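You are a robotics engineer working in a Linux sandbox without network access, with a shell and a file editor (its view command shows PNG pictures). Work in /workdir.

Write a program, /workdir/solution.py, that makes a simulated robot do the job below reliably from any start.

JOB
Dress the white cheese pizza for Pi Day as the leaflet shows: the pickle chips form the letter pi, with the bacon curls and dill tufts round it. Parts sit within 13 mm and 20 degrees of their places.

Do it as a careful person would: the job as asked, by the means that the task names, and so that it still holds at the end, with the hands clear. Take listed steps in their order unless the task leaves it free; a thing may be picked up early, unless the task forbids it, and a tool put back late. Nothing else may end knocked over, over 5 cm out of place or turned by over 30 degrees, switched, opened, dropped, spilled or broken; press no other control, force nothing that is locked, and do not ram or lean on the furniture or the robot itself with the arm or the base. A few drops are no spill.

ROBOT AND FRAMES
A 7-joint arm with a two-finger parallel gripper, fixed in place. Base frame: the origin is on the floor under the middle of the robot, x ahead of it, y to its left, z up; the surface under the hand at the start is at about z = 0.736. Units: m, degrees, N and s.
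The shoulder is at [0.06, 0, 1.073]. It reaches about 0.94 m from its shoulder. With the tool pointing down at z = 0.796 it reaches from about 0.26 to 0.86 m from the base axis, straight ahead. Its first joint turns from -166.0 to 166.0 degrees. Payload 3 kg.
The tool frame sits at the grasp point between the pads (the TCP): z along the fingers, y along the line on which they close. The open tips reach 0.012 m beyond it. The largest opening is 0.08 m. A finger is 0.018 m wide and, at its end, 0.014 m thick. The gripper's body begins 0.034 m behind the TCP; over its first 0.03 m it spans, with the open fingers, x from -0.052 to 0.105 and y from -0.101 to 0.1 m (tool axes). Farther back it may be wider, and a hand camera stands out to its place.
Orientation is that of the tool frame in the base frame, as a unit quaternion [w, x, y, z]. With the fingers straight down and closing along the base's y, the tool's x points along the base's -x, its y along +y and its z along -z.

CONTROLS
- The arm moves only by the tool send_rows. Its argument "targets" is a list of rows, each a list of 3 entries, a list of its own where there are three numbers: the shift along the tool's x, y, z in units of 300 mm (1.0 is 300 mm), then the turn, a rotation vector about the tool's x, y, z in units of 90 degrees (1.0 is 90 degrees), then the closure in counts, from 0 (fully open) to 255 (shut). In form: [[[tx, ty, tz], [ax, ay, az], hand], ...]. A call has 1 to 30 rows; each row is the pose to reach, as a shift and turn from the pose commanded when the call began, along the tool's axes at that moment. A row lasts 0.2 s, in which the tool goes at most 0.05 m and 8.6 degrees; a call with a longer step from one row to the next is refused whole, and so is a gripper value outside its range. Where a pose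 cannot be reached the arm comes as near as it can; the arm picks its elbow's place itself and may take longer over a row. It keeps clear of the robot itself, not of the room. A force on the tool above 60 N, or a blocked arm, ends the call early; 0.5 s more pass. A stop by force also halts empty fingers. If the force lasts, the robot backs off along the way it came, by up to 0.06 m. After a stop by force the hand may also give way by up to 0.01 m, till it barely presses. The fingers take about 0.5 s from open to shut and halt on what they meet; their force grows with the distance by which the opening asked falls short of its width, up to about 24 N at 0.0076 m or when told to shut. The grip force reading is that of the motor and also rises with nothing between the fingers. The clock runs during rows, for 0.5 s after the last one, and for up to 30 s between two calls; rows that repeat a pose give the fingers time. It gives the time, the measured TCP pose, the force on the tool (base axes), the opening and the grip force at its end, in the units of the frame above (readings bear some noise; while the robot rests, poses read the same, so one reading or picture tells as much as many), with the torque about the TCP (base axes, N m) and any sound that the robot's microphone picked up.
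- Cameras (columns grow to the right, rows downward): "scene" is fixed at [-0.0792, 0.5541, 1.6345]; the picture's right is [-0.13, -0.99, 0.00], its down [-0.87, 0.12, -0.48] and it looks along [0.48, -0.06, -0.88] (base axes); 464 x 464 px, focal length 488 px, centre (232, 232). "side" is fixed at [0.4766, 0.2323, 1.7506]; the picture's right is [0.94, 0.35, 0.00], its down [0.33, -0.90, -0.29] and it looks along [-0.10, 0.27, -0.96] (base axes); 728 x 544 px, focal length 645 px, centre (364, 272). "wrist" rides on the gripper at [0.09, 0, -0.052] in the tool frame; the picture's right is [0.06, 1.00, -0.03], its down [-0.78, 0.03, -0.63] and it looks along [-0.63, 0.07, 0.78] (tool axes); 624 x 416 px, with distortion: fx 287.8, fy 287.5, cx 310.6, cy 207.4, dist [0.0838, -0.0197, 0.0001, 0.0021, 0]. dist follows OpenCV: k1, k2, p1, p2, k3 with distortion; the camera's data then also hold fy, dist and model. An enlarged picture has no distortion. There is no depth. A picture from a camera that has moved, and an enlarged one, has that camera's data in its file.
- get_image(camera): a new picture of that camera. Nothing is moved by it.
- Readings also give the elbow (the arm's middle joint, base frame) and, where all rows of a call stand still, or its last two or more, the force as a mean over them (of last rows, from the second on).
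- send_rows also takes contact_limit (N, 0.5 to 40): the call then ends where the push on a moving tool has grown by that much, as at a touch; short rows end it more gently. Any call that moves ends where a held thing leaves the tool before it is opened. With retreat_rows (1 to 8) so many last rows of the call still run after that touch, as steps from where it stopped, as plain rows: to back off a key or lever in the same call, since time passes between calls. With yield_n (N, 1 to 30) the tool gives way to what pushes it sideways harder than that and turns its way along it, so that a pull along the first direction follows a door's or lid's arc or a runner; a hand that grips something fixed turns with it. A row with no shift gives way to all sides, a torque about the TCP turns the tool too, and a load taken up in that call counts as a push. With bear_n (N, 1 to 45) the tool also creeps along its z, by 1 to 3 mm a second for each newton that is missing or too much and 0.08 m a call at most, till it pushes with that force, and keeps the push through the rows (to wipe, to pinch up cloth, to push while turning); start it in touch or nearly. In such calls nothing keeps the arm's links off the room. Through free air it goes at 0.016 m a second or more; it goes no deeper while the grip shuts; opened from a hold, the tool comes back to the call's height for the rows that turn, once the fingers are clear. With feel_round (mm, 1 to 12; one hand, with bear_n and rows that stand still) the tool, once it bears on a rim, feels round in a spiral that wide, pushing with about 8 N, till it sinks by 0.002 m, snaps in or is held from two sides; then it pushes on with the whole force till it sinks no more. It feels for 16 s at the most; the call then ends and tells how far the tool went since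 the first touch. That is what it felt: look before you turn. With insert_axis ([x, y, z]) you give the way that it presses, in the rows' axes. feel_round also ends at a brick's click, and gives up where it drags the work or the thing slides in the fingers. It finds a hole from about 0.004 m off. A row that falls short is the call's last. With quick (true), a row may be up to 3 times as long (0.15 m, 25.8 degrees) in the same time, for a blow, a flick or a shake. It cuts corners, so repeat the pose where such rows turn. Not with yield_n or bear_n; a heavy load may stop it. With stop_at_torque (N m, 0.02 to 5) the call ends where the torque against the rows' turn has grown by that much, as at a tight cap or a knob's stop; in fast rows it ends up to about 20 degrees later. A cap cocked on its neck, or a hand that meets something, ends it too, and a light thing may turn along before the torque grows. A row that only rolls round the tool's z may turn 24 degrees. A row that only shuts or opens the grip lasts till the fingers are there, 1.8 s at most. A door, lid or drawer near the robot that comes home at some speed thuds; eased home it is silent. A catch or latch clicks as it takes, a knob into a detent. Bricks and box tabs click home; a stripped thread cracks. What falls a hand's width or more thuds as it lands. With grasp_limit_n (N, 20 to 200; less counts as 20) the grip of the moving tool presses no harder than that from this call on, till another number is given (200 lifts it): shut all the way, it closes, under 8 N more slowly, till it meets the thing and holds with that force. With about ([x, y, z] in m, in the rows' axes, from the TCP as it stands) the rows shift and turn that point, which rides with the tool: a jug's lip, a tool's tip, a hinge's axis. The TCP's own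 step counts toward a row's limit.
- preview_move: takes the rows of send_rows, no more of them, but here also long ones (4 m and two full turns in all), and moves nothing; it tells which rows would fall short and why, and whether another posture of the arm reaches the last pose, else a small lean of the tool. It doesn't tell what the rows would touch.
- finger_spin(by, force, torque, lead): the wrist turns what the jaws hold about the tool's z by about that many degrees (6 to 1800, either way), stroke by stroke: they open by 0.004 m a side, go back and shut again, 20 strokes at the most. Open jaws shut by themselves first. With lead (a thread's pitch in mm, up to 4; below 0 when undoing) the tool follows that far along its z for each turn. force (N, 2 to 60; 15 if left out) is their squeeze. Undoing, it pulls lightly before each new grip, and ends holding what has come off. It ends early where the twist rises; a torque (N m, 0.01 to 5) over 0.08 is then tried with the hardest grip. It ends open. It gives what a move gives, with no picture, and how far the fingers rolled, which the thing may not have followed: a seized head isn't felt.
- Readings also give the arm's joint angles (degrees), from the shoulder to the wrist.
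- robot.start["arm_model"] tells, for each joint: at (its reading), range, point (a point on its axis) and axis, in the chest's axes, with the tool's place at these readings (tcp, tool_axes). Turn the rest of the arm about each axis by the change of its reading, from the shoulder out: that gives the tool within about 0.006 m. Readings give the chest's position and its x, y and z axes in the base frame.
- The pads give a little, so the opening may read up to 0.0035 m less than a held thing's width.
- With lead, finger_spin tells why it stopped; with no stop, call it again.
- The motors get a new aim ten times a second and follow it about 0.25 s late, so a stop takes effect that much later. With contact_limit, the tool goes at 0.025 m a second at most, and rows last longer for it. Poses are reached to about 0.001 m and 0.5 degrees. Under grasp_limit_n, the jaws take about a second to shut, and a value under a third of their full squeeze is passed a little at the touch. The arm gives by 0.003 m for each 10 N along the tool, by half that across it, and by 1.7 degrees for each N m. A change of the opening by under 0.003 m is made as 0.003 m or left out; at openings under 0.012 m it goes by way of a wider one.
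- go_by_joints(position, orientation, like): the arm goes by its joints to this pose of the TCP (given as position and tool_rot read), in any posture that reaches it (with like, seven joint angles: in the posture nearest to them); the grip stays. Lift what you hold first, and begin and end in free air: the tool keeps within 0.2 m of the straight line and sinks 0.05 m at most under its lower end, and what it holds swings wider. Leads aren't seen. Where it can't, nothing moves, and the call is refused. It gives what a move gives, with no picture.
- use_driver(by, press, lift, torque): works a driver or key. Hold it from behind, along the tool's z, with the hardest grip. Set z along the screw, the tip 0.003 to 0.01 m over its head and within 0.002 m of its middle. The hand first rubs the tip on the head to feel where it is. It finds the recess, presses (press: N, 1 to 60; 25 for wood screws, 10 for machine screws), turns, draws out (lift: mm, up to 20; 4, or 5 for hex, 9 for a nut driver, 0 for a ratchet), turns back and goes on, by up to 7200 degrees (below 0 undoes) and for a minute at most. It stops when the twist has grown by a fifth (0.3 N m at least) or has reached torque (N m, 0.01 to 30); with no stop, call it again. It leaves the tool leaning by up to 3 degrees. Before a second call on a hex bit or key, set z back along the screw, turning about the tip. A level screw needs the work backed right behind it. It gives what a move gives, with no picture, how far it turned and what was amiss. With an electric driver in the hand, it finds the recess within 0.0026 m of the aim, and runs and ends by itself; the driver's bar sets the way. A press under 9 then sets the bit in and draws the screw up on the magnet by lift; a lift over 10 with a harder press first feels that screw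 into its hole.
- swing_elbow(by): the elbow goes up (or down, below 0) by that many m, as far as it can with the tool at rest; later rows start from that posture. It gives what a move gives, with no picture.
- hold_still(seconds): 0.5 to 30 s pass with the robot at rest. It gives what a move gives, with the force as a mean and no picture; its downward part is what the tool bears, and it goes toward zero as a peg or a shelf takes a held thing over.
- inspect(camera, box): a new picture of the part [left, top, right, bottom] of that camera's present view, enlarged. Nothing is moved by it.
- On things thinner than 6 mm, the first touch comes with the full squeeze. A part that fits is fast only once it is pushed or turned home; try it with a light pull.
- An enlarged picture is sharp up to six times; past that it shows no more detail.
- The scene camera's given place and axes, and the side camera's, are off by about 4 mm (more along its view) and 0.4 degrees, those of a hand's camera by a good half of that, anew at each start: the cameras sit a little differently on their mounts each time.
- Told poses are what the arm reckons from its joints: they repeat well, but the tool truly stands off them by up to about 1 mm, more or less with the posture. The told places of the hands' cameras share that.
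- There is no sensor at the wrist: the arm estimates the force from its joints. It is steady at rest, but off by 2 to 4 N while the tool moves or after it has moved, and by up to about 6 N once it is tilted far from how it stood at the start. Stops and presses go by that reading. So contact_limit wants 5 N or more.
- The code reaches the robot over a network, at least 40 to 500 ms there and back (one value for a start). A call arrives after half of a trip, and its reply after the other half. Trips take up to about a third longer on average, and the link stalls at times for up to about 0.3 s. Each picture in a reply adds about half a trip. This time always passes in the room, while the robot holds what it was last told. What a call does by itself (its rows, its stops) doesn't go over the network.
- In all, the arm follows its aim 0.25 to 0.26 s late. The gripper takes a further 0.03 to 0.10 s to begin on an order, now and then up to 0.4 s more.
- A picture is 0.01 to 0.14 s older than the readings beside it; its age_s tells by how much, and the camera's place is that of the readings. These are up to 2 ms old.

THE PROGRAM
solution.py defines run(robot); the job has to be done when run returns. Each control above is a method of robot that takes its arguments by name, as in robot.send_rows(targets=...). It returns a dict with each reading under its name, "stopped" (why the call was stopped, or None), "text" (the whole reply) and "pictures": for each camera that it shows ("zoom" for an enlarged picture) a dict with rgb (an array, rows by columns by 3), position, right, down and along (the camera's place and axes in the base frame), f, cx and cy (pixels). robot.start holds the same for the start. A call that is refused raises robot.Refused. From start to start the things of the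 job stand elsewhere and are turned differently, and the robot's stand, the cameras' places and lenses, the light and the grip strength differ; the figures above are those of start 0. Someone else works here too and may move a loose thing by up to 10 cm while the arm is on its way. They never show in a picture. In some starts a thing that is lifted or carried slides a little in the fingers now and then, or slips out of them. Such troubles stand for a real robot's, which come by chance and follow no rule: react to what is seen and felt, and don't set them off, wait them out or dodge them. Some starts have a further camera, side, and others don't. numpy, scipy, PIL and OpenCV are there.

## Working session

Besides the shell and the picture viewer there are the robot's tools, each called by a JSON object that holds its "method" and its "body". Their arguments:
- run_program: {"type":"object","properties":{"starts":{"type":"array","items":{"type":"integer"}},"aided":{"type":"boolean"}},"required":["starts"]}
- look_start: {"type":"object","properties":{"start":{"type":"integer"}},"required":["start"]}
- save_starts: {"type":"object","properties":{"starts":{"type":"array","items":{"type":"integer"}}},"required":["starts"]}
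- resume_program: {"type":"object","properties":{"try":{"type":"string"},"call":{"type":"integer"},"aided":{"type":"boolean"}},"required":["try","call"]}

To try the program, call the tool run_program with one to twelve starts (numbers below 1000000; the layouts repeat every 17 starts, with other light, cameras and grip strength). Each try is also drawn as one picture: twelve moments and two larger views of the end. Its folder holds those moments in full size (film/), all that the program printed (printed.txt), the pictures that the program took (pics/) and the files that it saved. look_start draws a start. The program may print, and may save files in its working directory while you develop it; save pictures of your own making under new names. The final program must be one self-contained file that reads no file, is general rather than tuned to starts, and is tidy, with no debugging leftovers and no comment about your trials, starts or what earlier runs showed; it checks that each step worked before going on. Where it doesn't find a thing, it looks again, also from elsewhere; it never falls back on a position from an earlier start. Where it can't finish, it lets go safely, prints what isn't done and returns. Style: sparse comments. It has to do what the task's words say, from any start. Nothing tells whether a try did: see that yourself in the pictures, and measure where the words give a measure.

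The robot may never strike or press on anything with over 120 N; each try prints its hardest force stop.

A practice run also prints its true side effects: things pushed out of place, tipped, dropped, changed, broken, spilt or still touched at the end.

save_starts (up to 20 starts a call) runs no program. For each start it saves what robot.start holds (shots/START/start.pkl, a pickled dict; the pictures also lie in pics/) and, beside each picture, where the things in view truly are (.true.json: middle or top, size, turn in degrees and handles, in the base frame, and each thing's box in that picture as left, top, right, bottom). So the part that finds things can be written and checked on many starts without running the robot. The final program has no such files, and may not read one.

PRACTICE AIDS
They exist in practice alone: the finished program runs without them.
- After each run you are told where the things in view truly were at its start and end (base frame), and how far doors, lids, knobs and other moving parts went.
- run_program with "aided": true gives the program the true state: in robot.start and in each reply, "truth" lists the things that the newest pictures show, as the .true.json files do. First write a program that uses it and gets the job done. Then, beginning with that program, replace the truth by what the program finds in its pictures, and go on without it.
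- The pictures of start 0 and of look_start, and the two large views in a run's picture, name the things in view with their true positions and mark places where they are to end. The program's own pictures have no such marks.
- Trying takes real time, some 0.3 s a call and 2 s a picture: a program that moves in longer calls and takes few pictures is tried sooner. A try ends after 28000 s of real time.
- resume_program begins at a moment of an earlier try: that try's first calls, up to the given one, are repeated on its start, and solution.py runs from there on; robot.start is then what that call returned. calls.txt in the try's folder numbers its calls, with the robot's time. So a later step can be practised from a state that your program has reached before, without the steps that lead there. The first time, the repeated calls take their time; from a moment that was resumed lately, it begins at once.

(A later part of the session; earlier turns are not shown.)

```bash
cd /workdir && ls && wc -l src/*.py && cat src/a_core.py src/f_arm.py
```

```text
base_x.py
base_y.py
build.py
chips.pkl
collect.py
dd.txt
mounts.pkl
pics
pizzas.pkl
plans.pkl
prof.npy
runs
shots
show.py
sol.py
solution.py
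src
start0
t1.py
t10.py
t11.py
t12.py
t13.py
t14.py
t2.py
t3.py
t4.py
t5.py
t6.py
t7.py
t8.py
t9.py
t_coarse.py
t_dill.py
t_outline.py
t_outline2.py
util.py
v
x_grip.py
x_grip2.py
x_head.py
x_ref.py
  146 src/a_core.py
   57 src/b_leaf.py
  158 src/c_parts.py
   74 src/d_plan.py
   73 src/e_pizza.py
  160 src/f_arm.py
  488 src/g_job.py
   74 src/z_debug.py
 1230 total
"""Dresses the pizza as the leaflet behind it shows.

Places on the table are complex numbers x + iy in the base frame; angles are in degrees.
"""
from contextlib import suppress
from dataclasses import dataclass, replace

import cv2
import numpy as np
from scipy import ndimage
from scipy.optimize import least_squares, linear_sum_assignment
from scipy.signal import fftconvolve
from scipy.spatial.transform import Rotation

CHIP, CURL, TUFT = 'pickle chip', 'bacon curl', 'dill tuft'
KINDS = (CHIP, CURL, TUFT)
HEIGHT_PER_RADIUS = {CHIP: .66, CURL: 1.16, TUFT: .95}
SYMMETRY = {CHIP: 180, CURL: 360, TUFT: 360}
TABLE = .736
SHOULDER = np.array([.06, 0, 1.073])
UP = np.array([0, 0, 1.])
DEGREES = np.arange(360)


class Trouble(Exception):
    pass


def spin(degrees):
    return np.exp(1j * np.radians(degrees))


def wrap(degrees, period=360):
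    return (degrees + period / 2) % period - period / 2


def point(xy, z=0.):
    return np.stack(np.broadcast_arrays(np.real(xy), np.imag(xy), z), -1)


def level(points):
    return points[..., 0] + 1j * points[..., 1]


def bearing(xy):
    return np.angle(xy - level(SHOULDER), deg=True)


def grid(half, step):
    line = np.arange(-round(half / step), round(half / step) + 1) * step
    return line + 1j * line[:, None]


def polar(radii):
    return np.multiply.outer(spin(DEGREES), radii)


def remap(image, pixels, outside=0):
    maps = pixels.real.astype(np.float32), pixels.imag.astype(np.float32)
    return cv2.remap(image, *maps, cv2.INTER_LINEAR, borderValue=(outside,) * 3)


def blur(image, sigma):
    return cv2.GaussianBlur(np.asarray(image, np.float32), (0, 0), sigma)


def smooth(image, sigma):
    """A blur that does not spread NaN."""
    known = np.isfinite(image)
    return np.where(known, blur(np.nan_to_num(image), sigma) / (blur(known, sigma) + 1e-6), np.float32(np.nan))


def disc(radius):
    return (abs(grid(radius, 1)) <= radius).astype(np.uint8)


def opened(mask, radius):
    return cv2.morphologyEx(mask.astype(np.uint8), cv2.MORPH_OPEN, disc(radius)) > 0


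def blobs(mask, smallest, largest=np.inf):
    count, labels, stats, _ = cv2.connectedComponentsWithStats(mask.astype(np.uint8))
    return [labels == i for i in range(1, count) if smallest <= stats[i, cv2.CC_STAT_AREA] <= largest]


def peaks(image, apart, least):
    """Indices of an image's local maxima, the highest first."""
    tops = (image == ndimage.maximum_filter(image, 2 * apart + 1)) & (image > least)
    found = []
    for index in sorted(zip(*np.nonzero(tops)), key=lambda i: -image[i]):
        if all(abs(np.subtract(index, other)).max() > apart for other in found):
            found.append(index)
    return found


def tones(rgb):
    """Logarithmic brightness, red against green and green against blue."""
    r, g, b = np.moveaxis(np.log(rgb + 4), -1, 0)
    return (r + g + b) / 3, r - g, g - b


def gradient(image):
    return (cv2.Sobel(image, -1, 1, 0) + 1j * cv2.Sobel(image, -1, 0, 1)) / 8


def edges(rgb, sigma, span):
    """Edge strength against that nearby, with the normal's angle doubled."""
    light, red, yellow = tones(blur(rgb, sigma))
    field = np.nan_to_num(sum(gradient(tone) ** 2 for tone in (light, 2 * red, yellow)))
    field /= np.sqrt(abs(field) + 1e-9)
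    return field / (blur(abs(field), span) + .01)


class View:
    """A picture with its camera."""

    def __init__(self, picture):
        self.rgb = np.asarray(picture['rgb'], np.float32)
        self.eye = np.array(picture['position'], float)
        self.axes = np.stack([picture[k] for k in ('right', 'down', 'along')], 1)
        self.focal = picture['f']
        self.centre = np.array([picture['cx'], picture['cy']]) - .5
        self.mount = np.zeros(6)

    def project(self, points):
        turn = Rotation.from_rotvec(self.mount[3:]).as_matrix()
        local = ((points - self.eye) @ self.axes - self.mount[:3]) @ turn
        return local[..., :2] / np.maximum(local[..., 2:], 1e-3) * self.focal + self.centre

    def hit(self, pixel, z):
        """Where the ray through a pixel meets the height z."""
        eye = self.eye + self.axes @ self.mount[:3]
        ray = self.axes @ Rotation.from_rotvec(self.mount[3:]).apply(np.append((pixel - self.centre) / self.focal, 1))
        return complex(level(eye + ray * (z - eye[2]) / ray[2]))

    def sample(self, points):
        """Colours at a 2D array of points; NaN outside the picture."""
        pixels = self.project(points).astype(np.float32)
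        rows, columns = pixels.shape[0] // 2, pixels.shape[1] // 2
        stride = np.linalg.norm(pixels[rows, columns] - pixels[rows - 1, columns - 1])
        source = blur(self.rgb, stride / 4) if 2 < stride < 30 else self.rgb
        return cv2.remap(source, pixels, None, cv2.INTER_LINEAR, borderValue=(np.nan,) * 3)

    def slant(self, spot):
        """How far a point seems to move outward for each metre that it rises."""
        return level(spot - self.eye) / (self.eye[2] - spot[..., 2])


FINGER_REACH, FINGER_HALF_WIDTH, FINGER_THICKNESS = .012, .009, .015
HAND = np.array([(x, side * y, z) for x, y in ((-.052, 0), (-.052, .04), (-.042, .07), (-.032, .101), (0, .101),
                                               (.032, .101), (.07, .07), (.105, .045), (.105, 0))
                 for side in (-1, 1) for z in (-.034, -.065, -.095)])


def pose(xy, z, yaw, tilt=0.):
    """At a yaw equal to the bearing the camera is on the robot's side, and a tilt leans the fingers away from it."""
    return np.array([xy.real, xy.imag, z, yaw, tilt])


def attitude(yaw, tilt):
    return Rotation.from_euler('ZY', [yaw, 180 - tilt], degrees=True).as_matrix()


def hand_points(at):
    return at[:3] + HAND @ attitude(*at[3:]).T


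def reach_left(at):
    """How much further the arm could stretch."""
    axis = attitude(*at[3:])[:, 2]
    wrist = at[:3] - .207 * axis - SHOULDER
    return .709 - np.hypot(wrist @ axis, np.linalg.norm(np.cross(wrist, axis)) - .088)


def closure(width):
    return int(np.clip(round(255 * (1 - width / .08)), 0, 255))


class Arm:
    def __init__(self, robot):
        self.robot = robot
        self.hand = 0
        self.page = None
        self.mount = np.zeros(6)
        self.note(robot.start)
        self.camera = View(robot.start['pictures']['wrist'])
        self.camera_place = (self.camera.eye - self.pose[:3]) @ self.axes
        self.camera_axes = self.axes.T @ self.camera.axes

    def note(self, reply):
        self.reply = reply
        self.axes = Rotation.from_quat(np.roll(reply['tool_rot'], -1)).as_matrix()
        position = np.array(reply['position'], float)
        yaw, pitch, _ = Rotation.from_matrix(self.axes @ attitude(0, 0)).as_euler('ZYX', degrees=True)
        about = bearing(level(position)) - reply['joint angles'][6]
        self.pose = np.append(position, [about + wrap(yaw - about), -pitch])

    def room(self, at):
        """What is left of the arm's reach and of the distance to the leaflet."""
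        return min(reach_left(at), self.page.distance(hand_points(at)).min() - .012 if self.page else 1)

    def is_at(self, goal):
        return np.linalg.norm((self.pose - goal)[:3]) < .004 and np.linalg.norm((self.pose - goal)[3:]) < 2.5

    def route(self, goals, step):
        def line(a, b, length):
            count = max(np.linalg.norm((b - a)[:3]) / length, np.linalg.norm((b - a)[3:]) / 8, 1)
            return list(np.linspace(a, b, int(np.ceil(count)) + 1)[1:])

        path = [self.pose]
        for goal in goals:
            for at in line(path[-1], goal, step)[:-1]:
                for _ in range(20):
                    if at[2] < TABLE + .055 or self.room(at) > -.004:
                        break
                    at[:3] -= point(.003 * spin(bearing(level(at))))
                path += line(path[-1], at, .048)
            path += line(path[-1], goal, .048)
        return path[1:] + path[-1:]

    def send(self, steps, **options):
        """Runs (pose, closure) steps; False if the robot ended them early."""
        for first in range(0, len(steps), 30):
            batch = steps[first:first + 30]
            rows = [[((at - self.pose)[:3] @ self.axes / .3).tolist(),
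                     (Rotation.from_matrix(self.axes.T @ attitude(*at[3:])).as_rotvec(degrees=True) / 90).tolist(), hand]
                    for at, hand in batch]
            self.note(self.robot.send_rows(targets=rows, **options))
            if self.reply['stopped'] or not self.is_at(batch[-1][0]):
                return False
        return True

    def go(self, *goals, step=.04):
        for goal in goals:
            for _ in range(5):
                if self.send([(at, self.hand) for at in self.route([goal], step)]):
                    break
                if np.linalg.norm(self.reply['contact_force']) > 25:
                    raise Trouble('the hand met something')
            if not self.is_at(goal):
                raise Trouble('the arm did not get where it had to')

    def swing(self, goal):
        """Goes by joints into the posture with the elbow on top; for high poses only."""
        side = float(bearing(level(goal)))
        quaternion = np.roll(Rotation.from_matrix(attitude(*goal[3:])).as_quat(), 1)
        try:
            self.note(self.robot.go_by_joints(position=goal[:3].tolist(), orientation=quaternion.tolist(),
                                              like=[side, 0, 0, 120, 0, 60, side - float(goal[3])]))
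        except self.robot.Refused:
            pass
        self.go(goal)

    def rise(self, z):
        if self.pose[2] < z - .005:
            self.go(self.pose + np.append(self.axes[:, 2] * (z - self.pose[2]) / self.axes[2, 2], [0, 0]), step=.012)

    def set_hand(self, hand):
        """Moves the fingers by the smallest strokes that they make."""
        stroke = 10 if hand > self.hand else -10
        stairs = list(range(hand, self.hand + stroke - np.sign(stroke), -stroke))[:4][::-1]
        self.hand = hand
        if not self.send([(self.pose, value) for value in stairs + [hand] * 2]):
            self.send([(self.pose, hand)] * 3)

    def facing(self, target, eye, yaw, off_axis=27):
        """The pose that has the camera at eye and the target clear of the fingers."""
        sight = target - eye
        tilt = np.degrees(np.arctan2((level(sight) * spin(-yaw)).real, -sight[2])) - off_axis
        return np.append(eye - attitude(yaw, tilt) @ self.camera_place, [yaw, tilt])

    def look(self, points=None):
        """A wrist picture, enlarged to the given points."""
        size = np.array(self.camera.rgb.shape[1::-1])
        low, high = np.zeros(2), size
        if points is not None:
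            self.camera.eye = self.pose[:3] + self.axes @ self.camera_place
            self.camera.axes = self.axes @ self.camera_axes
            pixels = self.camera.project(points.reshape(-1, 3))
            low = np.clip(pixels.min(0), 0, size - 40)
            high = np.clip(pixels.max(0), low + 40, size)
        view = View(self.robot.inspect(camera='wrist', box=[int(v) for v in (*low, *high)])['pictures']['zoom'])
        view.mount = self.mount
        return view

    def look_round(self, xy, z, radius):
        return self.look(point(xy + polar(radius), z))

    def touch(self, xy, z):
        """The height of the hard surface near z, felt twice alike."""
        self.hand = 240
        at = pose(xy, z + FINGER_REACH + .018, self.pose[3])
        self.go(pose(xy, self.pose[2], at[3]))
        felt = [np.inf]
        for _ in range(5):
            self.go(at, step=.02)
            self.send([(at - [0, 0, .0008 * k, 0, 0], self.hand) for k in range(1, 50)], contact_limit=5)
            if not self.reply['stopped']:
                break
            felt.append(self.pose[2] - FINGER_REACH)
            if abs(felt[-1] - felt[-2]) < .0008:
                self.rise(z + .07)
                self.hand = 0
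                return np.mean(felt[-2:])
            at[2] = self.pose[2] + .005
        raise Trouble('the board could not be felt')
```

```bash
cd /workdir && cat src/g_job.py
```

```text
BOARD_THICKNESS = .009
CRUST_HEIGHT = .016
FLAT_CHEESE = .74
INK_LINE = .0042
TIP_GAP = .0015
HOVER = .06
SPREAD = {CHIP: 1.045, CURL: 1, TUFT: 1}
WIDTH_PER_RADIUS = {CHIP: 2, CURL: 2.1, TUFT: 1.83}
SQUEEZE = .0023
TILTS = (0, -7, 7, -13, 13, -18, -23, -28, -33)
CLOSE_ENOUGH, TURNED_ENOUGH = .009, 14


def grasp_pose(part, yaw, tilt):
    lean = spin(abs(tilt))
    return pose(part.xy, part.z + TIP_GAP + FINGER_REACH * lean.real + FINGER_HALF_WIDTH * lean.imag, yaw, tilt)


def finger_room(part, yaw, tilt, others):
    """The gap between other parts and fingers that just touch this one."""
    room = .02
    for other in others:
        local = (other.xy - part.xy) * spin(-yaw)
        along = abs(local.real) - FINGER_HALF_WIDTH - other.height * abs(np.radians(tilt))
        across = abs(abs(local.imag) - part.radius - FINGER_THICKNESS / 2) - FINGER_THICKNESS / 2
        room = min(room, np.hypot(max(along, 0), max(across, 0)) - other.radius)
    return room


class Job:
    def __init__(self, robot):
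        self.robot = robot
        self.arm = Arm(robot)
        self.board_z = TABLE + BOARD_THICKNESS
        self.pizza = self.plan = self.cheese = self.held = None
        self.steps, self.parts, self.boards, self.foreign = [], [], [], []
        self.looks = {}
        self.squeeze = dict.fromkeys(KINDS, SQUEEZE)

    # Getting to know the table

    def stand_back(self, xy, back, above, side=0, z=None):
        """Looks at a spot from a slant, so that the hand's shadow falls short of it."""
        target = point(xy, self.board_z if z is None else z)
        yaw = bearing(xy) + side
        goal = self.arm.facing(target, target + point(-back * spin(yaw), above), yaw)
        self.arm.go(goal)
        if abs(self.arm.reply['joint angles'][2]) > 30 and not side:
            self.arm.swing(goal)

    def find_pizza(self):
        z = self.board_z + .02
        xy, score = find_pizza(View(self.robot.start['pictures']['scene']), z)
        self.arm.rise(TABLE + .25)
        for side in (bearing(xy) if score > .3 else 0, 45, 90, -45, -90):
            self.arm.swing(pose(level(SHOULDER) + .4 * spin(side), TABLE + .48, side, 9))
            xy, score = find_pizza(self.arm.look(), z)
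            if score < .43:
                xy, score = find_pizza(View(self.robot.get_image(camera='scene')['pictures']['scene']), z)
            if score >= .43:
                return Pizza(xy, z)
        raise Trouble('the pizza was not found')

    def read_leaflet(self):
        problem = Trouble('the leaflet was not found')
        for side, back in ((0, .4), (-20, .42), (20, .42), (0, .52)):
            behind = self.pizza.xy + .25 * spin(bearing(self.pizza.xy))
            self.stand_back(behind, back, .6 * back, side, self.pizza.z + .085)
            view = self.arm.look()
            page = find_page(view, self.pizza.xy, self.board_z - BOARD_THICKNESS)
            if page is None:
                continue
            self.arm.page = page
            try:
                self.plan = Plan(self.arm.look(page.at(page.share(*PLAN_PANEL) + polar(page.size.real / 5.5))), page)
                return view
            except Trouble as trouble:
                problem = trouble
        raise problem

    def measure_pizza(self):
        """Finds the pizza's place and turn from above; what lies on it moves along."""
        old = self.pizza
        for side in (90, 135, -80):
            target, out = point(self.pizza.xy, old.z), bearing(self.pizza.xy)
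            eye = point(level(SHOULDER) + min(abs(level(target - SHOULDER)) - .03, .66) * spin(out), old.z + .52)
            self.arm.go(self.arm.facing(target, eye, out + side))
            xy, score = find_pizza(self.arm.look(), old.z)
            self.pizza = replace(old, xy=xy if abs(xy - old.xy) < .15 else old.xy)
            view = self.arm.look_round(self.pizza.xy, old.z, .19)
            new, lead = fit_pizza(view, self.pizza, self.plan.outline)
            if lead > 1.35:
                self.pizza = new
                for part in self.parts:
                    if abs(old.within(part.xy)) < 1:
                        part.xy = new.at(old.within(part.xy))
                        part.turn = None if part.turn is None else part.turn + new.turn - old.turn
                return view
        raise Trouble("the pizza's outline did not match the leaflet's")

    def measure_cheese(self):
        for angle in (45, 30):
            views = []
            for side in (angle, -angle):
                self.stand_back(self.pizza.xy, .27, .3, side, self.pizza.z)
                views.append(self.arm.look_round(self.pizza.xy, self.pizza.z, .135))
            z, fit = cheese_height(*views, self.pizza)
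            if fit > .5:
                self.pizza.z = z
                return
        raise Trouble('the height of the cheese could not be measured')

    def radius(self, kind):
        return self.pizza.radius * (np.mean([p.radius for p in self.plan.places if p.kind == kind]) - INK_LINE)

    def count(self, kind):
        return sum(place.kind == kind for place in self.plan.places)

    def on_board(self, xy):
        return any(board.depth(xy) > 0 for board in self.boards)

    def surface(self, xy):
        if abs(self.pizza.within(xy)) < 1:
            return self.pizza.z
        return self.board_z - (0 if self.on_board(xy) else BOARD_THICKNESS)

    def sight(self, view, centre, kind):
        """All that looks like a part of this kind in a view, as (part, fit, colours)."""
        model = Part(kind, centre, self.board_z, self.radius(kind))
        spots, fits = likeness(view, model, .24, .0012)
        white = np.mean([board.white for board in self.boards], 0)
        for peak in peaks(fits, 8, .3)[:60]:
            part = replace(model, xy=spots[peak])
            part.z = self.surface(part.xy - view.slant(part.middle) * .01)
            part.xy -= view.slant(part.middle) * (part.z - model.z)
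            part, fit = locate(view, part, .003)
            colours = complexion(view, part)
            if fit > LIKELY and np.isfinite(colours).all() and kind_by_colour(colours, white) == kind:
                yield part, fit, colours

    def survey(self):
        """Finds the boards and every part; parts that still lie as they did keep what is known of them."""
        self.arm.hand = 0
        known, found = self.parts, []
        for side in (0, 25, -25):
            self.stand_back(self.pizza.xy, .36, .5, side, self.pizza.z)
            centres = self.pizza.xy + np.array([0, -.03 + .34j, -.03 - .34j]) * spin(bearing(self.pizza.xy))
            views = [self.arm.look_round(centre, self.board_z, .23) for centre in centres]
            if not side:
                self.boards = []
                self.cheese = views[0], replace(self.pizza)
            boards = [item for view, centre in zip(views, centres) for item in find_boards(view, centre, self.board_z)]
            for _, board in sorted(boards, key=lambda item: -item[0] * abs(item[1].size) ** .1):
                if not self.on_board(board.xy):
                    self.boards.append(board)
            for kind in KINDS if self.boards else ():
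                seen = [item for view, centre in zip(views, centres) for item in self.sight(view, centre, kind)]
                self.choose(kind, seen, found)
            if len(found) == len(self.plan.places):
                break
        self.parts = [next((p for p in known if p.kind == new.kind and abs(p.xy - new.xy) < .005), new) for new in found]

    def choose(self, kind, seen, found):
        """Adds the sightings that are this job's parts to found; look-alikes are noted and left alone."""
        served = [colours for part, fit, colours in seen if fit > SURE and self.on_board(part.xy)]
        if kind not in self.looks:
            if not served:
                return
            self.looks[kind] = np.median(served, 0)

        def doubt(sighting):
            part, fit, colours = sighting
            difference = colours - self.looks[kind]
            unlike = abs(difference - .7 * difference.mean()).mean()
            if self.on_board(part.xy) or abs(self.pizza.within(part.xy)) < FLAT_CHEESE:
                return unlike - fit
            return 2 * unlike - fit + .1 + any(abs(part.xy - xy) < .012 for xy in self.foreign)

        for sighting in sorted(seen, key=doubt):
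            part = sighting[0]
            if any(abs(part.xy - other.xy) < 1.3 * part.radius for other in found):
                continue
            if sum(other.kind == kind for other in found) == self.count(kind):
                if part.z < self.board_z:
                    self.foreign.append(part.xy)
            elif doubt(sighting) < -.2:
                found.append(part)

    def calibrate(self):
        """Learns how the camera sits, from chips seen at four turns of the hand, and the boards' height by touch."""
        for _ in range(3):
            self.survey()
            chips = [part for part in self.parts if part.kind == CHIP and self.on_board(part.xy)]
            if len(chips) < 3:
                continue
            middle = np.mean([chip.xy for chip in chips])
            self.stand_back(middle, .27, .3)
            views = [self.arm.look_round(middle, self.board_z, .16)]
            stand = level(SHOULDER) + min(abs(middle - level(SHOULDER)) - .02, .74) * spin(bearing(middle))
            for side in (-90, 0, 170, 90):
                self.arm.go(pose(stand, self.board_z + .11, bearing(stand) + side))
                views.append(self.arm.look_round(stand, self.board_z, .11))
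            if fit_mount(views, chips, .021, .01) and fit_mount(views, chips, .004, .01):
                spot = next(self.free_spots(None, .021), None)
                if spot is None:
                    raise Trouble('there is no free spot on the boards')
                self.board_z = self.arm.touch(spot, chips[0].z)
                for chip in chips:
                    chip.z = self.board_z
                if fit_mount(views, chips, .012, 1e-5) and fit_mount(views, chips, .004, 1e-5):
                    for chip in chips:
                        chip.turn = self.turn_of(chip, views)
                    self.parts = chips
                    return
            self.arm.mount[:] = 0
            self.parts = []
        raise Trouble('the pickle chips were not found on a board')

    def prepare(self):
        self.pizza = self.find_pizza()
        leaflet = self.read_leaflet()
        order = read_order(leaflet, self.arm.page)
        self.measure_pizza()
        self.calibrate()
        self.arm.page = find_page(leaflet, self.pizza.xy, self.board_z - BOARD_THICKNESS) or self.arm.page
        self.pizza.z = self.board_z + .02
        self.measure_cheese()
        self.measure_pizza()
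        self.survey()
        # Within a step, the place that leaves the fingers most room comes last.
        left = {drawn: self.place(drawn, SPREAD[drawn.kind]) for drawn in self.plan.places}

        def freedom(drawn):
            others = [place for key, place in left.items() if key is not drawn]
            return order.index(drawn.kind), sum(finger_room(left[drawn], yaw, 0, others) > .004 for yaw in range(0, 180, 5))

        while left:
            self.steps.insert(0, max(left, key=freedom))
            del left[self.steps[0]]

    # Looking at single parts

    def turn_of(self, part, views):
        """The part's turn against its glyph on the leaflet, or None if that is unclear."""
        evidence = np.zeros(SYMMETRY[part.kind])
        z = part.z + part.height * (.5 if part.kind == TUFT else .9)
        for view in views:
            seen, fit = locate(view, part, .004)
            if fit > LIKELY:
                evidence += self.plan.turn_evidence(part.kind, lambda spots: view.sample(point(seen.xy + part.radius * spots, z)))
        turn = evidence.argmax()
        rival = evidence[abs(wrap(np.arange(len(evidence)) - turn, len(evidence))) > 15].max()
        return float(turn) if evidence.max() > 1.15 * rival > 0 else None

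    def examine(self, part):
        """Measures a part from above; False if it is not there."""
        self.arm.hand = 0
        views = []
        if part.kind == CHIP:
            for side in (0, 45):
                self.stand_back(part.xy, .24, .27, side)
                views.append(self.arm.look_round(part.xy, part.z, .04))
        poses = [self.arm.facing(part.middle, part.middle + .17 * UP, bearing(part.xy) + side, 14) for side in (45, 90, 135, 175)]
        poses.sort(key=lambda at: (-min(self.arm.room(at), .015), abs(at[3] - self.arm.pose[3])))
        for at in poses[:2]:
            self.arm.go(at)
            views.append(self.arm.look_round(part.xy, part.z, .036))
            seen, fit = locate(views[-1], part, .014)
            if fit < LIKELY:
                return False
            part.xy = seen.xy
            part.turn = self.turn_of(part, views)
            if part.turn is not None:
                break
        return True

    def pizza_stayed(self, view, xy):
        """Whether the cheese round a spot still lies as it did."""
        before, pizza = self.cheese
        step = .0008
        wide = freckles(before, pizza.at(self.pizza.within(xy + grid(.048, step))), pizza.z)
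        spots = xy + grid(.04, step)
        bare = abs(self.pizza.within(spots)) < FLAT_CHEESE
        for part in self.parts:
            bare &= abs(spots - part.xy - view.slant(part.middle) * part.height / 2) > part.radius + .008
        fit = cv2.matchTemplate(wide, freckles(view, spots, pizza.z) * bare, cv2.TM_CCORR)
        return abs(grid(.008, step).flat[fit.argmax()]) < .0045

    # Planning

    def place(self, drawn, spread=1):
        return Part(drawn.kind, self.pizza.at(drawn.xy * spread), self.pizza.z, self.radius(drawn.kind), self.pizza.turn)

    def occupant(self, drawn):
        """The part that sits well on a place, if any."""
        place = self.place(drawn)
        for part in self.parts:
            if (part.kind == place.kind and abs(part.xy - place.xy) < CLOSE_ENOUGH and part.turn is not None
                    and abs(wrap(part.turn - place.turn, SYMMETRY[part.kind])) < TURNED_ENOUGH
                    and self.gap(part.xy, part) > part.radius - .002):
                return part
        return None

    def gap(self, xy, but):
        return np.min([abs(xy - other.xy) - other.radius for other in self.parts if other is not but] + [1 + 0 * abs(xy)], 0)

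    def free_spots(self, part, needed):
        """Clear spots on the boards within easy reach, the best first."""
        for board in sorted(self.boards, key=lambda b: abs(b.xy - level(self.arm.pose))):
            spots = board.xy + grid(.2, .002)
            room = np.minimum(self.gap(spots, part), board.depth(spots) + .003)
            distance = abs(spots - level(SHOULDER))
            merit = np.where((room > needed) & (abs(distance - .62) < .15), np.minimum(room, .036) - .01 * distance, 0)
            yield from (spots[peak] for peak in peaks(merit, 15, 0)[:3])

    def grasp_cost(self, part, yaw, tilt, moved):
        """How awkward it is to have the fingers round a part like this; infinite where they cannot be."""
        at = grasp_pose(part, yaw, tilt)
        side = yaw - bearing(part.xy)
        if not -92 <= side <= 185 or self.arm.room(at) < 0:
            return np.inf
        body = hand_points(at)
        ground = np.where(abs(self.pizza.within(level(body))) < 1.05, self.pizza.z + CRUST_HEIGHT, self.board_z + .015)
        headroom = (body[:, 2] - ground).min()
        room = self.room_for_fingers(part, yaw, tilt, moved)
        if headroom < 0 or room < -.002:
            return np.inf
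        return max(1 - room / .008, 0) ** 2 * 10 + max(1 - headroom / .008, 0) + abs(tilt) / 6 + ((side - 45) / 200) ** 2

    def room_for_fingers(self, part, yaw, tilt, moved):
        room = finger_room(part, yaw, tilt, [p for p in self.parts if p is not moved and abs(p.xy - part.xy) < .07])
        corner = FINGER_HALF_WIDTH + 1j * (part.radius + FINGER_THICKNESS)
        reach = abs(part.xy + spin(yaw) * np.array([corner, -corner, corner.conjugate(), -corner.conjugate()]) - self.pizza.xy)
        if abs(self.pizza.within(part.xy)) < 1:
            return min(room, max(FLAT_CHEESE * self.pizza.radius - reach.max() + .003, .1 * (self.pizza.radius - reach.max()) - .001))
        return min(room, reach.min() - self.pizza.radius)

    def best_way(self, part, goal, tilts):
        """The cheapest (pick yaw, place yaw, tilt); a goal without a turn leaves the wrist as it is."""
        turn = bearing(goal.xy) - bearing(part.xy) if goal.turn is None else goal.turn - part.turn
        period = SYMMETRY[part.kind]
        ways = []
        for tilt in tilts:
            for yaw in bearing(part.xy) + np.arange(-90, 185, 5):
                cost = self.grasp_cost(part, yaw, tilt, part)
                for change in wrap(turn, period) + np.array([-period, 0, period]) if cost < np.inf else ():
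                    ways.append((cost + self.grasp_cost(goal, yaw + change, tilt, part) + abs(change) / 200, yaw, yaw + change, tilt))
        return min(ways, default=(np.inf,))

    def aim(self, drawn, part):
        """The place, eased away from neighbours that lie too near."""
        goal = self.place(drawn, SPREAD[drawn.kind])
        for _ in range(3):
            for other in self.parts:
                away = goal.xy - other.xy
                if other is not part:
                    goal.xy += np.sign(away) * np.clip((goal.radius + other.radius + .003 - abs(away)) / 2, 0, .001)
        return goal

    # Handling

    def hover_pose(self, at, z):
        axis = attitude(*at[3:])[:, 2]
        height = max(z + HOVER, self.pizza.z + CRUST_HEIGHT + .026)
        return at + np.append(axis * (height - at[2]) / axis[2], [0, 0])

    def pick(self, part, yaw, tilt):
        """Takes a part up; False if it is not where it was or stays lying."""
        room = self.room_for_fingers(part, yaw, tilt, part)
        self.arm.hand = wide = closure(2 * part.radius + 2 * np.clip(room - .002, .0025, .006))
        self.arm.go(self.hover_pose(grasp_pose(part, yaw, tilt), part.z))
        seen, fit = locate(self.arm.look_round(part.xy, part.z, .06), part, .012)
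        if fit < LIKELY or abs(seen.xy - part.xy) > .006:
            return False
        part.xy = seen.xy
        at = grasp_pose(part, yaw, tilt)
        self.arm.go(at, step=.01)
        self.held = part, at
        self.arm.set_hand(closure(part.radius * WIDTH_PER_RADIUS[part.kind] - self.squeeze[part.kind]))
        self.arm.go(self.hover_pose(at, part.z), step=.01)
        if locate(self.arm.look_round(part.xy, part.z, .075), part, .006)[1] > max(.75 * fit, LIKELY):
            self.held, self.arm.hand = None, wide
            self.squeeze[part.kind] = min(self.squeeze[part.kind] + .0005, 2 * SQUEEZE)
            return False
        return True

    def release(self, at, z):
        self.arm.go(at + [0, 0, .006, 0, 0], step=.012)
        self.arm.go(at + [0, 0, .0007, 0, 0], step=.003)
        self.arm.set_hand(self.arm.hand - 22)
        self.held = None
        self.arm.go(self.hover_pose(at, z), step=.01)

    def put_back(self):
        part, at = self.held
        self.arm.go(self.hover_pose(at, part.z))
        self.release(at, part.z)

    def carry(self, part, goal, way):
        """Moves a part; False if anything was not as expected."""
        _, pick_yaw, place_yaw, tilt = way
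        if not self.pick(part, pick_yaw, tilt):
            return False
        at = grasp_pose(goal, place_yaw, tilt)
        self.arm.go(self.hover_pose(at, goal.z))
        view = self.arm.look_round(goal.xy, goal.z, .075)
        if not self.on_board(goal.xy) and not self.pizza_stayed(view, goal.xy):
            self.put_back()
            return False
        self.release(at, goal.z)
        seen, fit = locate(self.arm.look_round(goal.xy, goal.z, .06), goal, .012)
        if fit < LIKELY:
            self.parts.remove(part)
            return False
        kept = part.turn is not None and abs(seen.xy - goal.xy) < .006
        part.xy, part.z, part.turn = seen.xy, goal.z, part.turn + place_yaw - pick_yaw if kept else None
        return True

    def set_aside(self, part):
        """Brings a part to a clear spot on a board, where it can be taken from any side."""
        for spot in self.free_spots(part, part.radius + .008):
            goal = replace(part, xy=spot, z=self.board_z, turn=None)
            way = self.best_way(part, goal, TILTS)
            if way[0] < np.inf:
                return self.carry(part, goal, way)
        return False

    def advance(self, drawn):
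        """One move toward filling a place; False if the table needs a fresh look."""
        place = self.place(drawn, SPREAD[drawn.kind])
        seated = [self.occupant(step) for step in self.steps]
        loose = [part for part in self.parts if part not in seated]
        strays = [part for part in loose if abs(self.pizza.within(part.xy)) < 1]
        choices = strays or [part for part in loose if part.kind == drawn.kind]
        if not choices:
            return False
        part = min(choices, key=lambda p: abs(p.xy - (place.xy if strays else level(SHOULDER))))
        if part.turn is None and not self.examine(part):
            return False
        if part.kind == drawn.kind and part.turn is not None:
            goal = self.aim(drawn, part)
            way = self.best_way(part, goal, TILTS[:1] if reach_left(grasp_pose(goal, 0, 0)) > 0 else TILTS)
            if way[0] < 6:
                return self.carry(part, goal, way)
        return self.set_aside(part)

    def review(self):
        self.arm.hand = 0
        self.measure_pizza()
        self.survey()

    def missing(self):
        return [drawn for drawn in self.steps if self.occupant(drawn) is None]

    def dress(self):
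        for _ in range(3):
            for drawn in self.steps:
                for _ in range(6):
                    if self.occupant(drawn):
                        break
                    if not self.advance(drawn):
                        self.review()
            self.review()
            if not self.missing():
                return
        raise Trouble('some parts could not be put right')

    def let_go(self):
        with suppress(Trouble, self.robot.Refused):
            self.arm.rise(self.board_z + .07)
            if self.held:
                self.put_back()
            self.arm.rise(self.board_z + .15)


def run(robot):
    job = Job(robot)
    try:
        job.prepare()
        job.dress()
        print('The pizza is dressed.')
    except (Trouble, robot.Refused) as trouble:
        job.let_go()
        kinds = [drawn.kind for drawn in job.missing()]
        left = ', '.join(f'{kinds.count(kind)} x {kind}' for kind in KINDS if kind in kinds)
        print(f'Stopped, as {trouble}. Not done: {left or ("the last check" if job.steps else "all toppings")}.')
```

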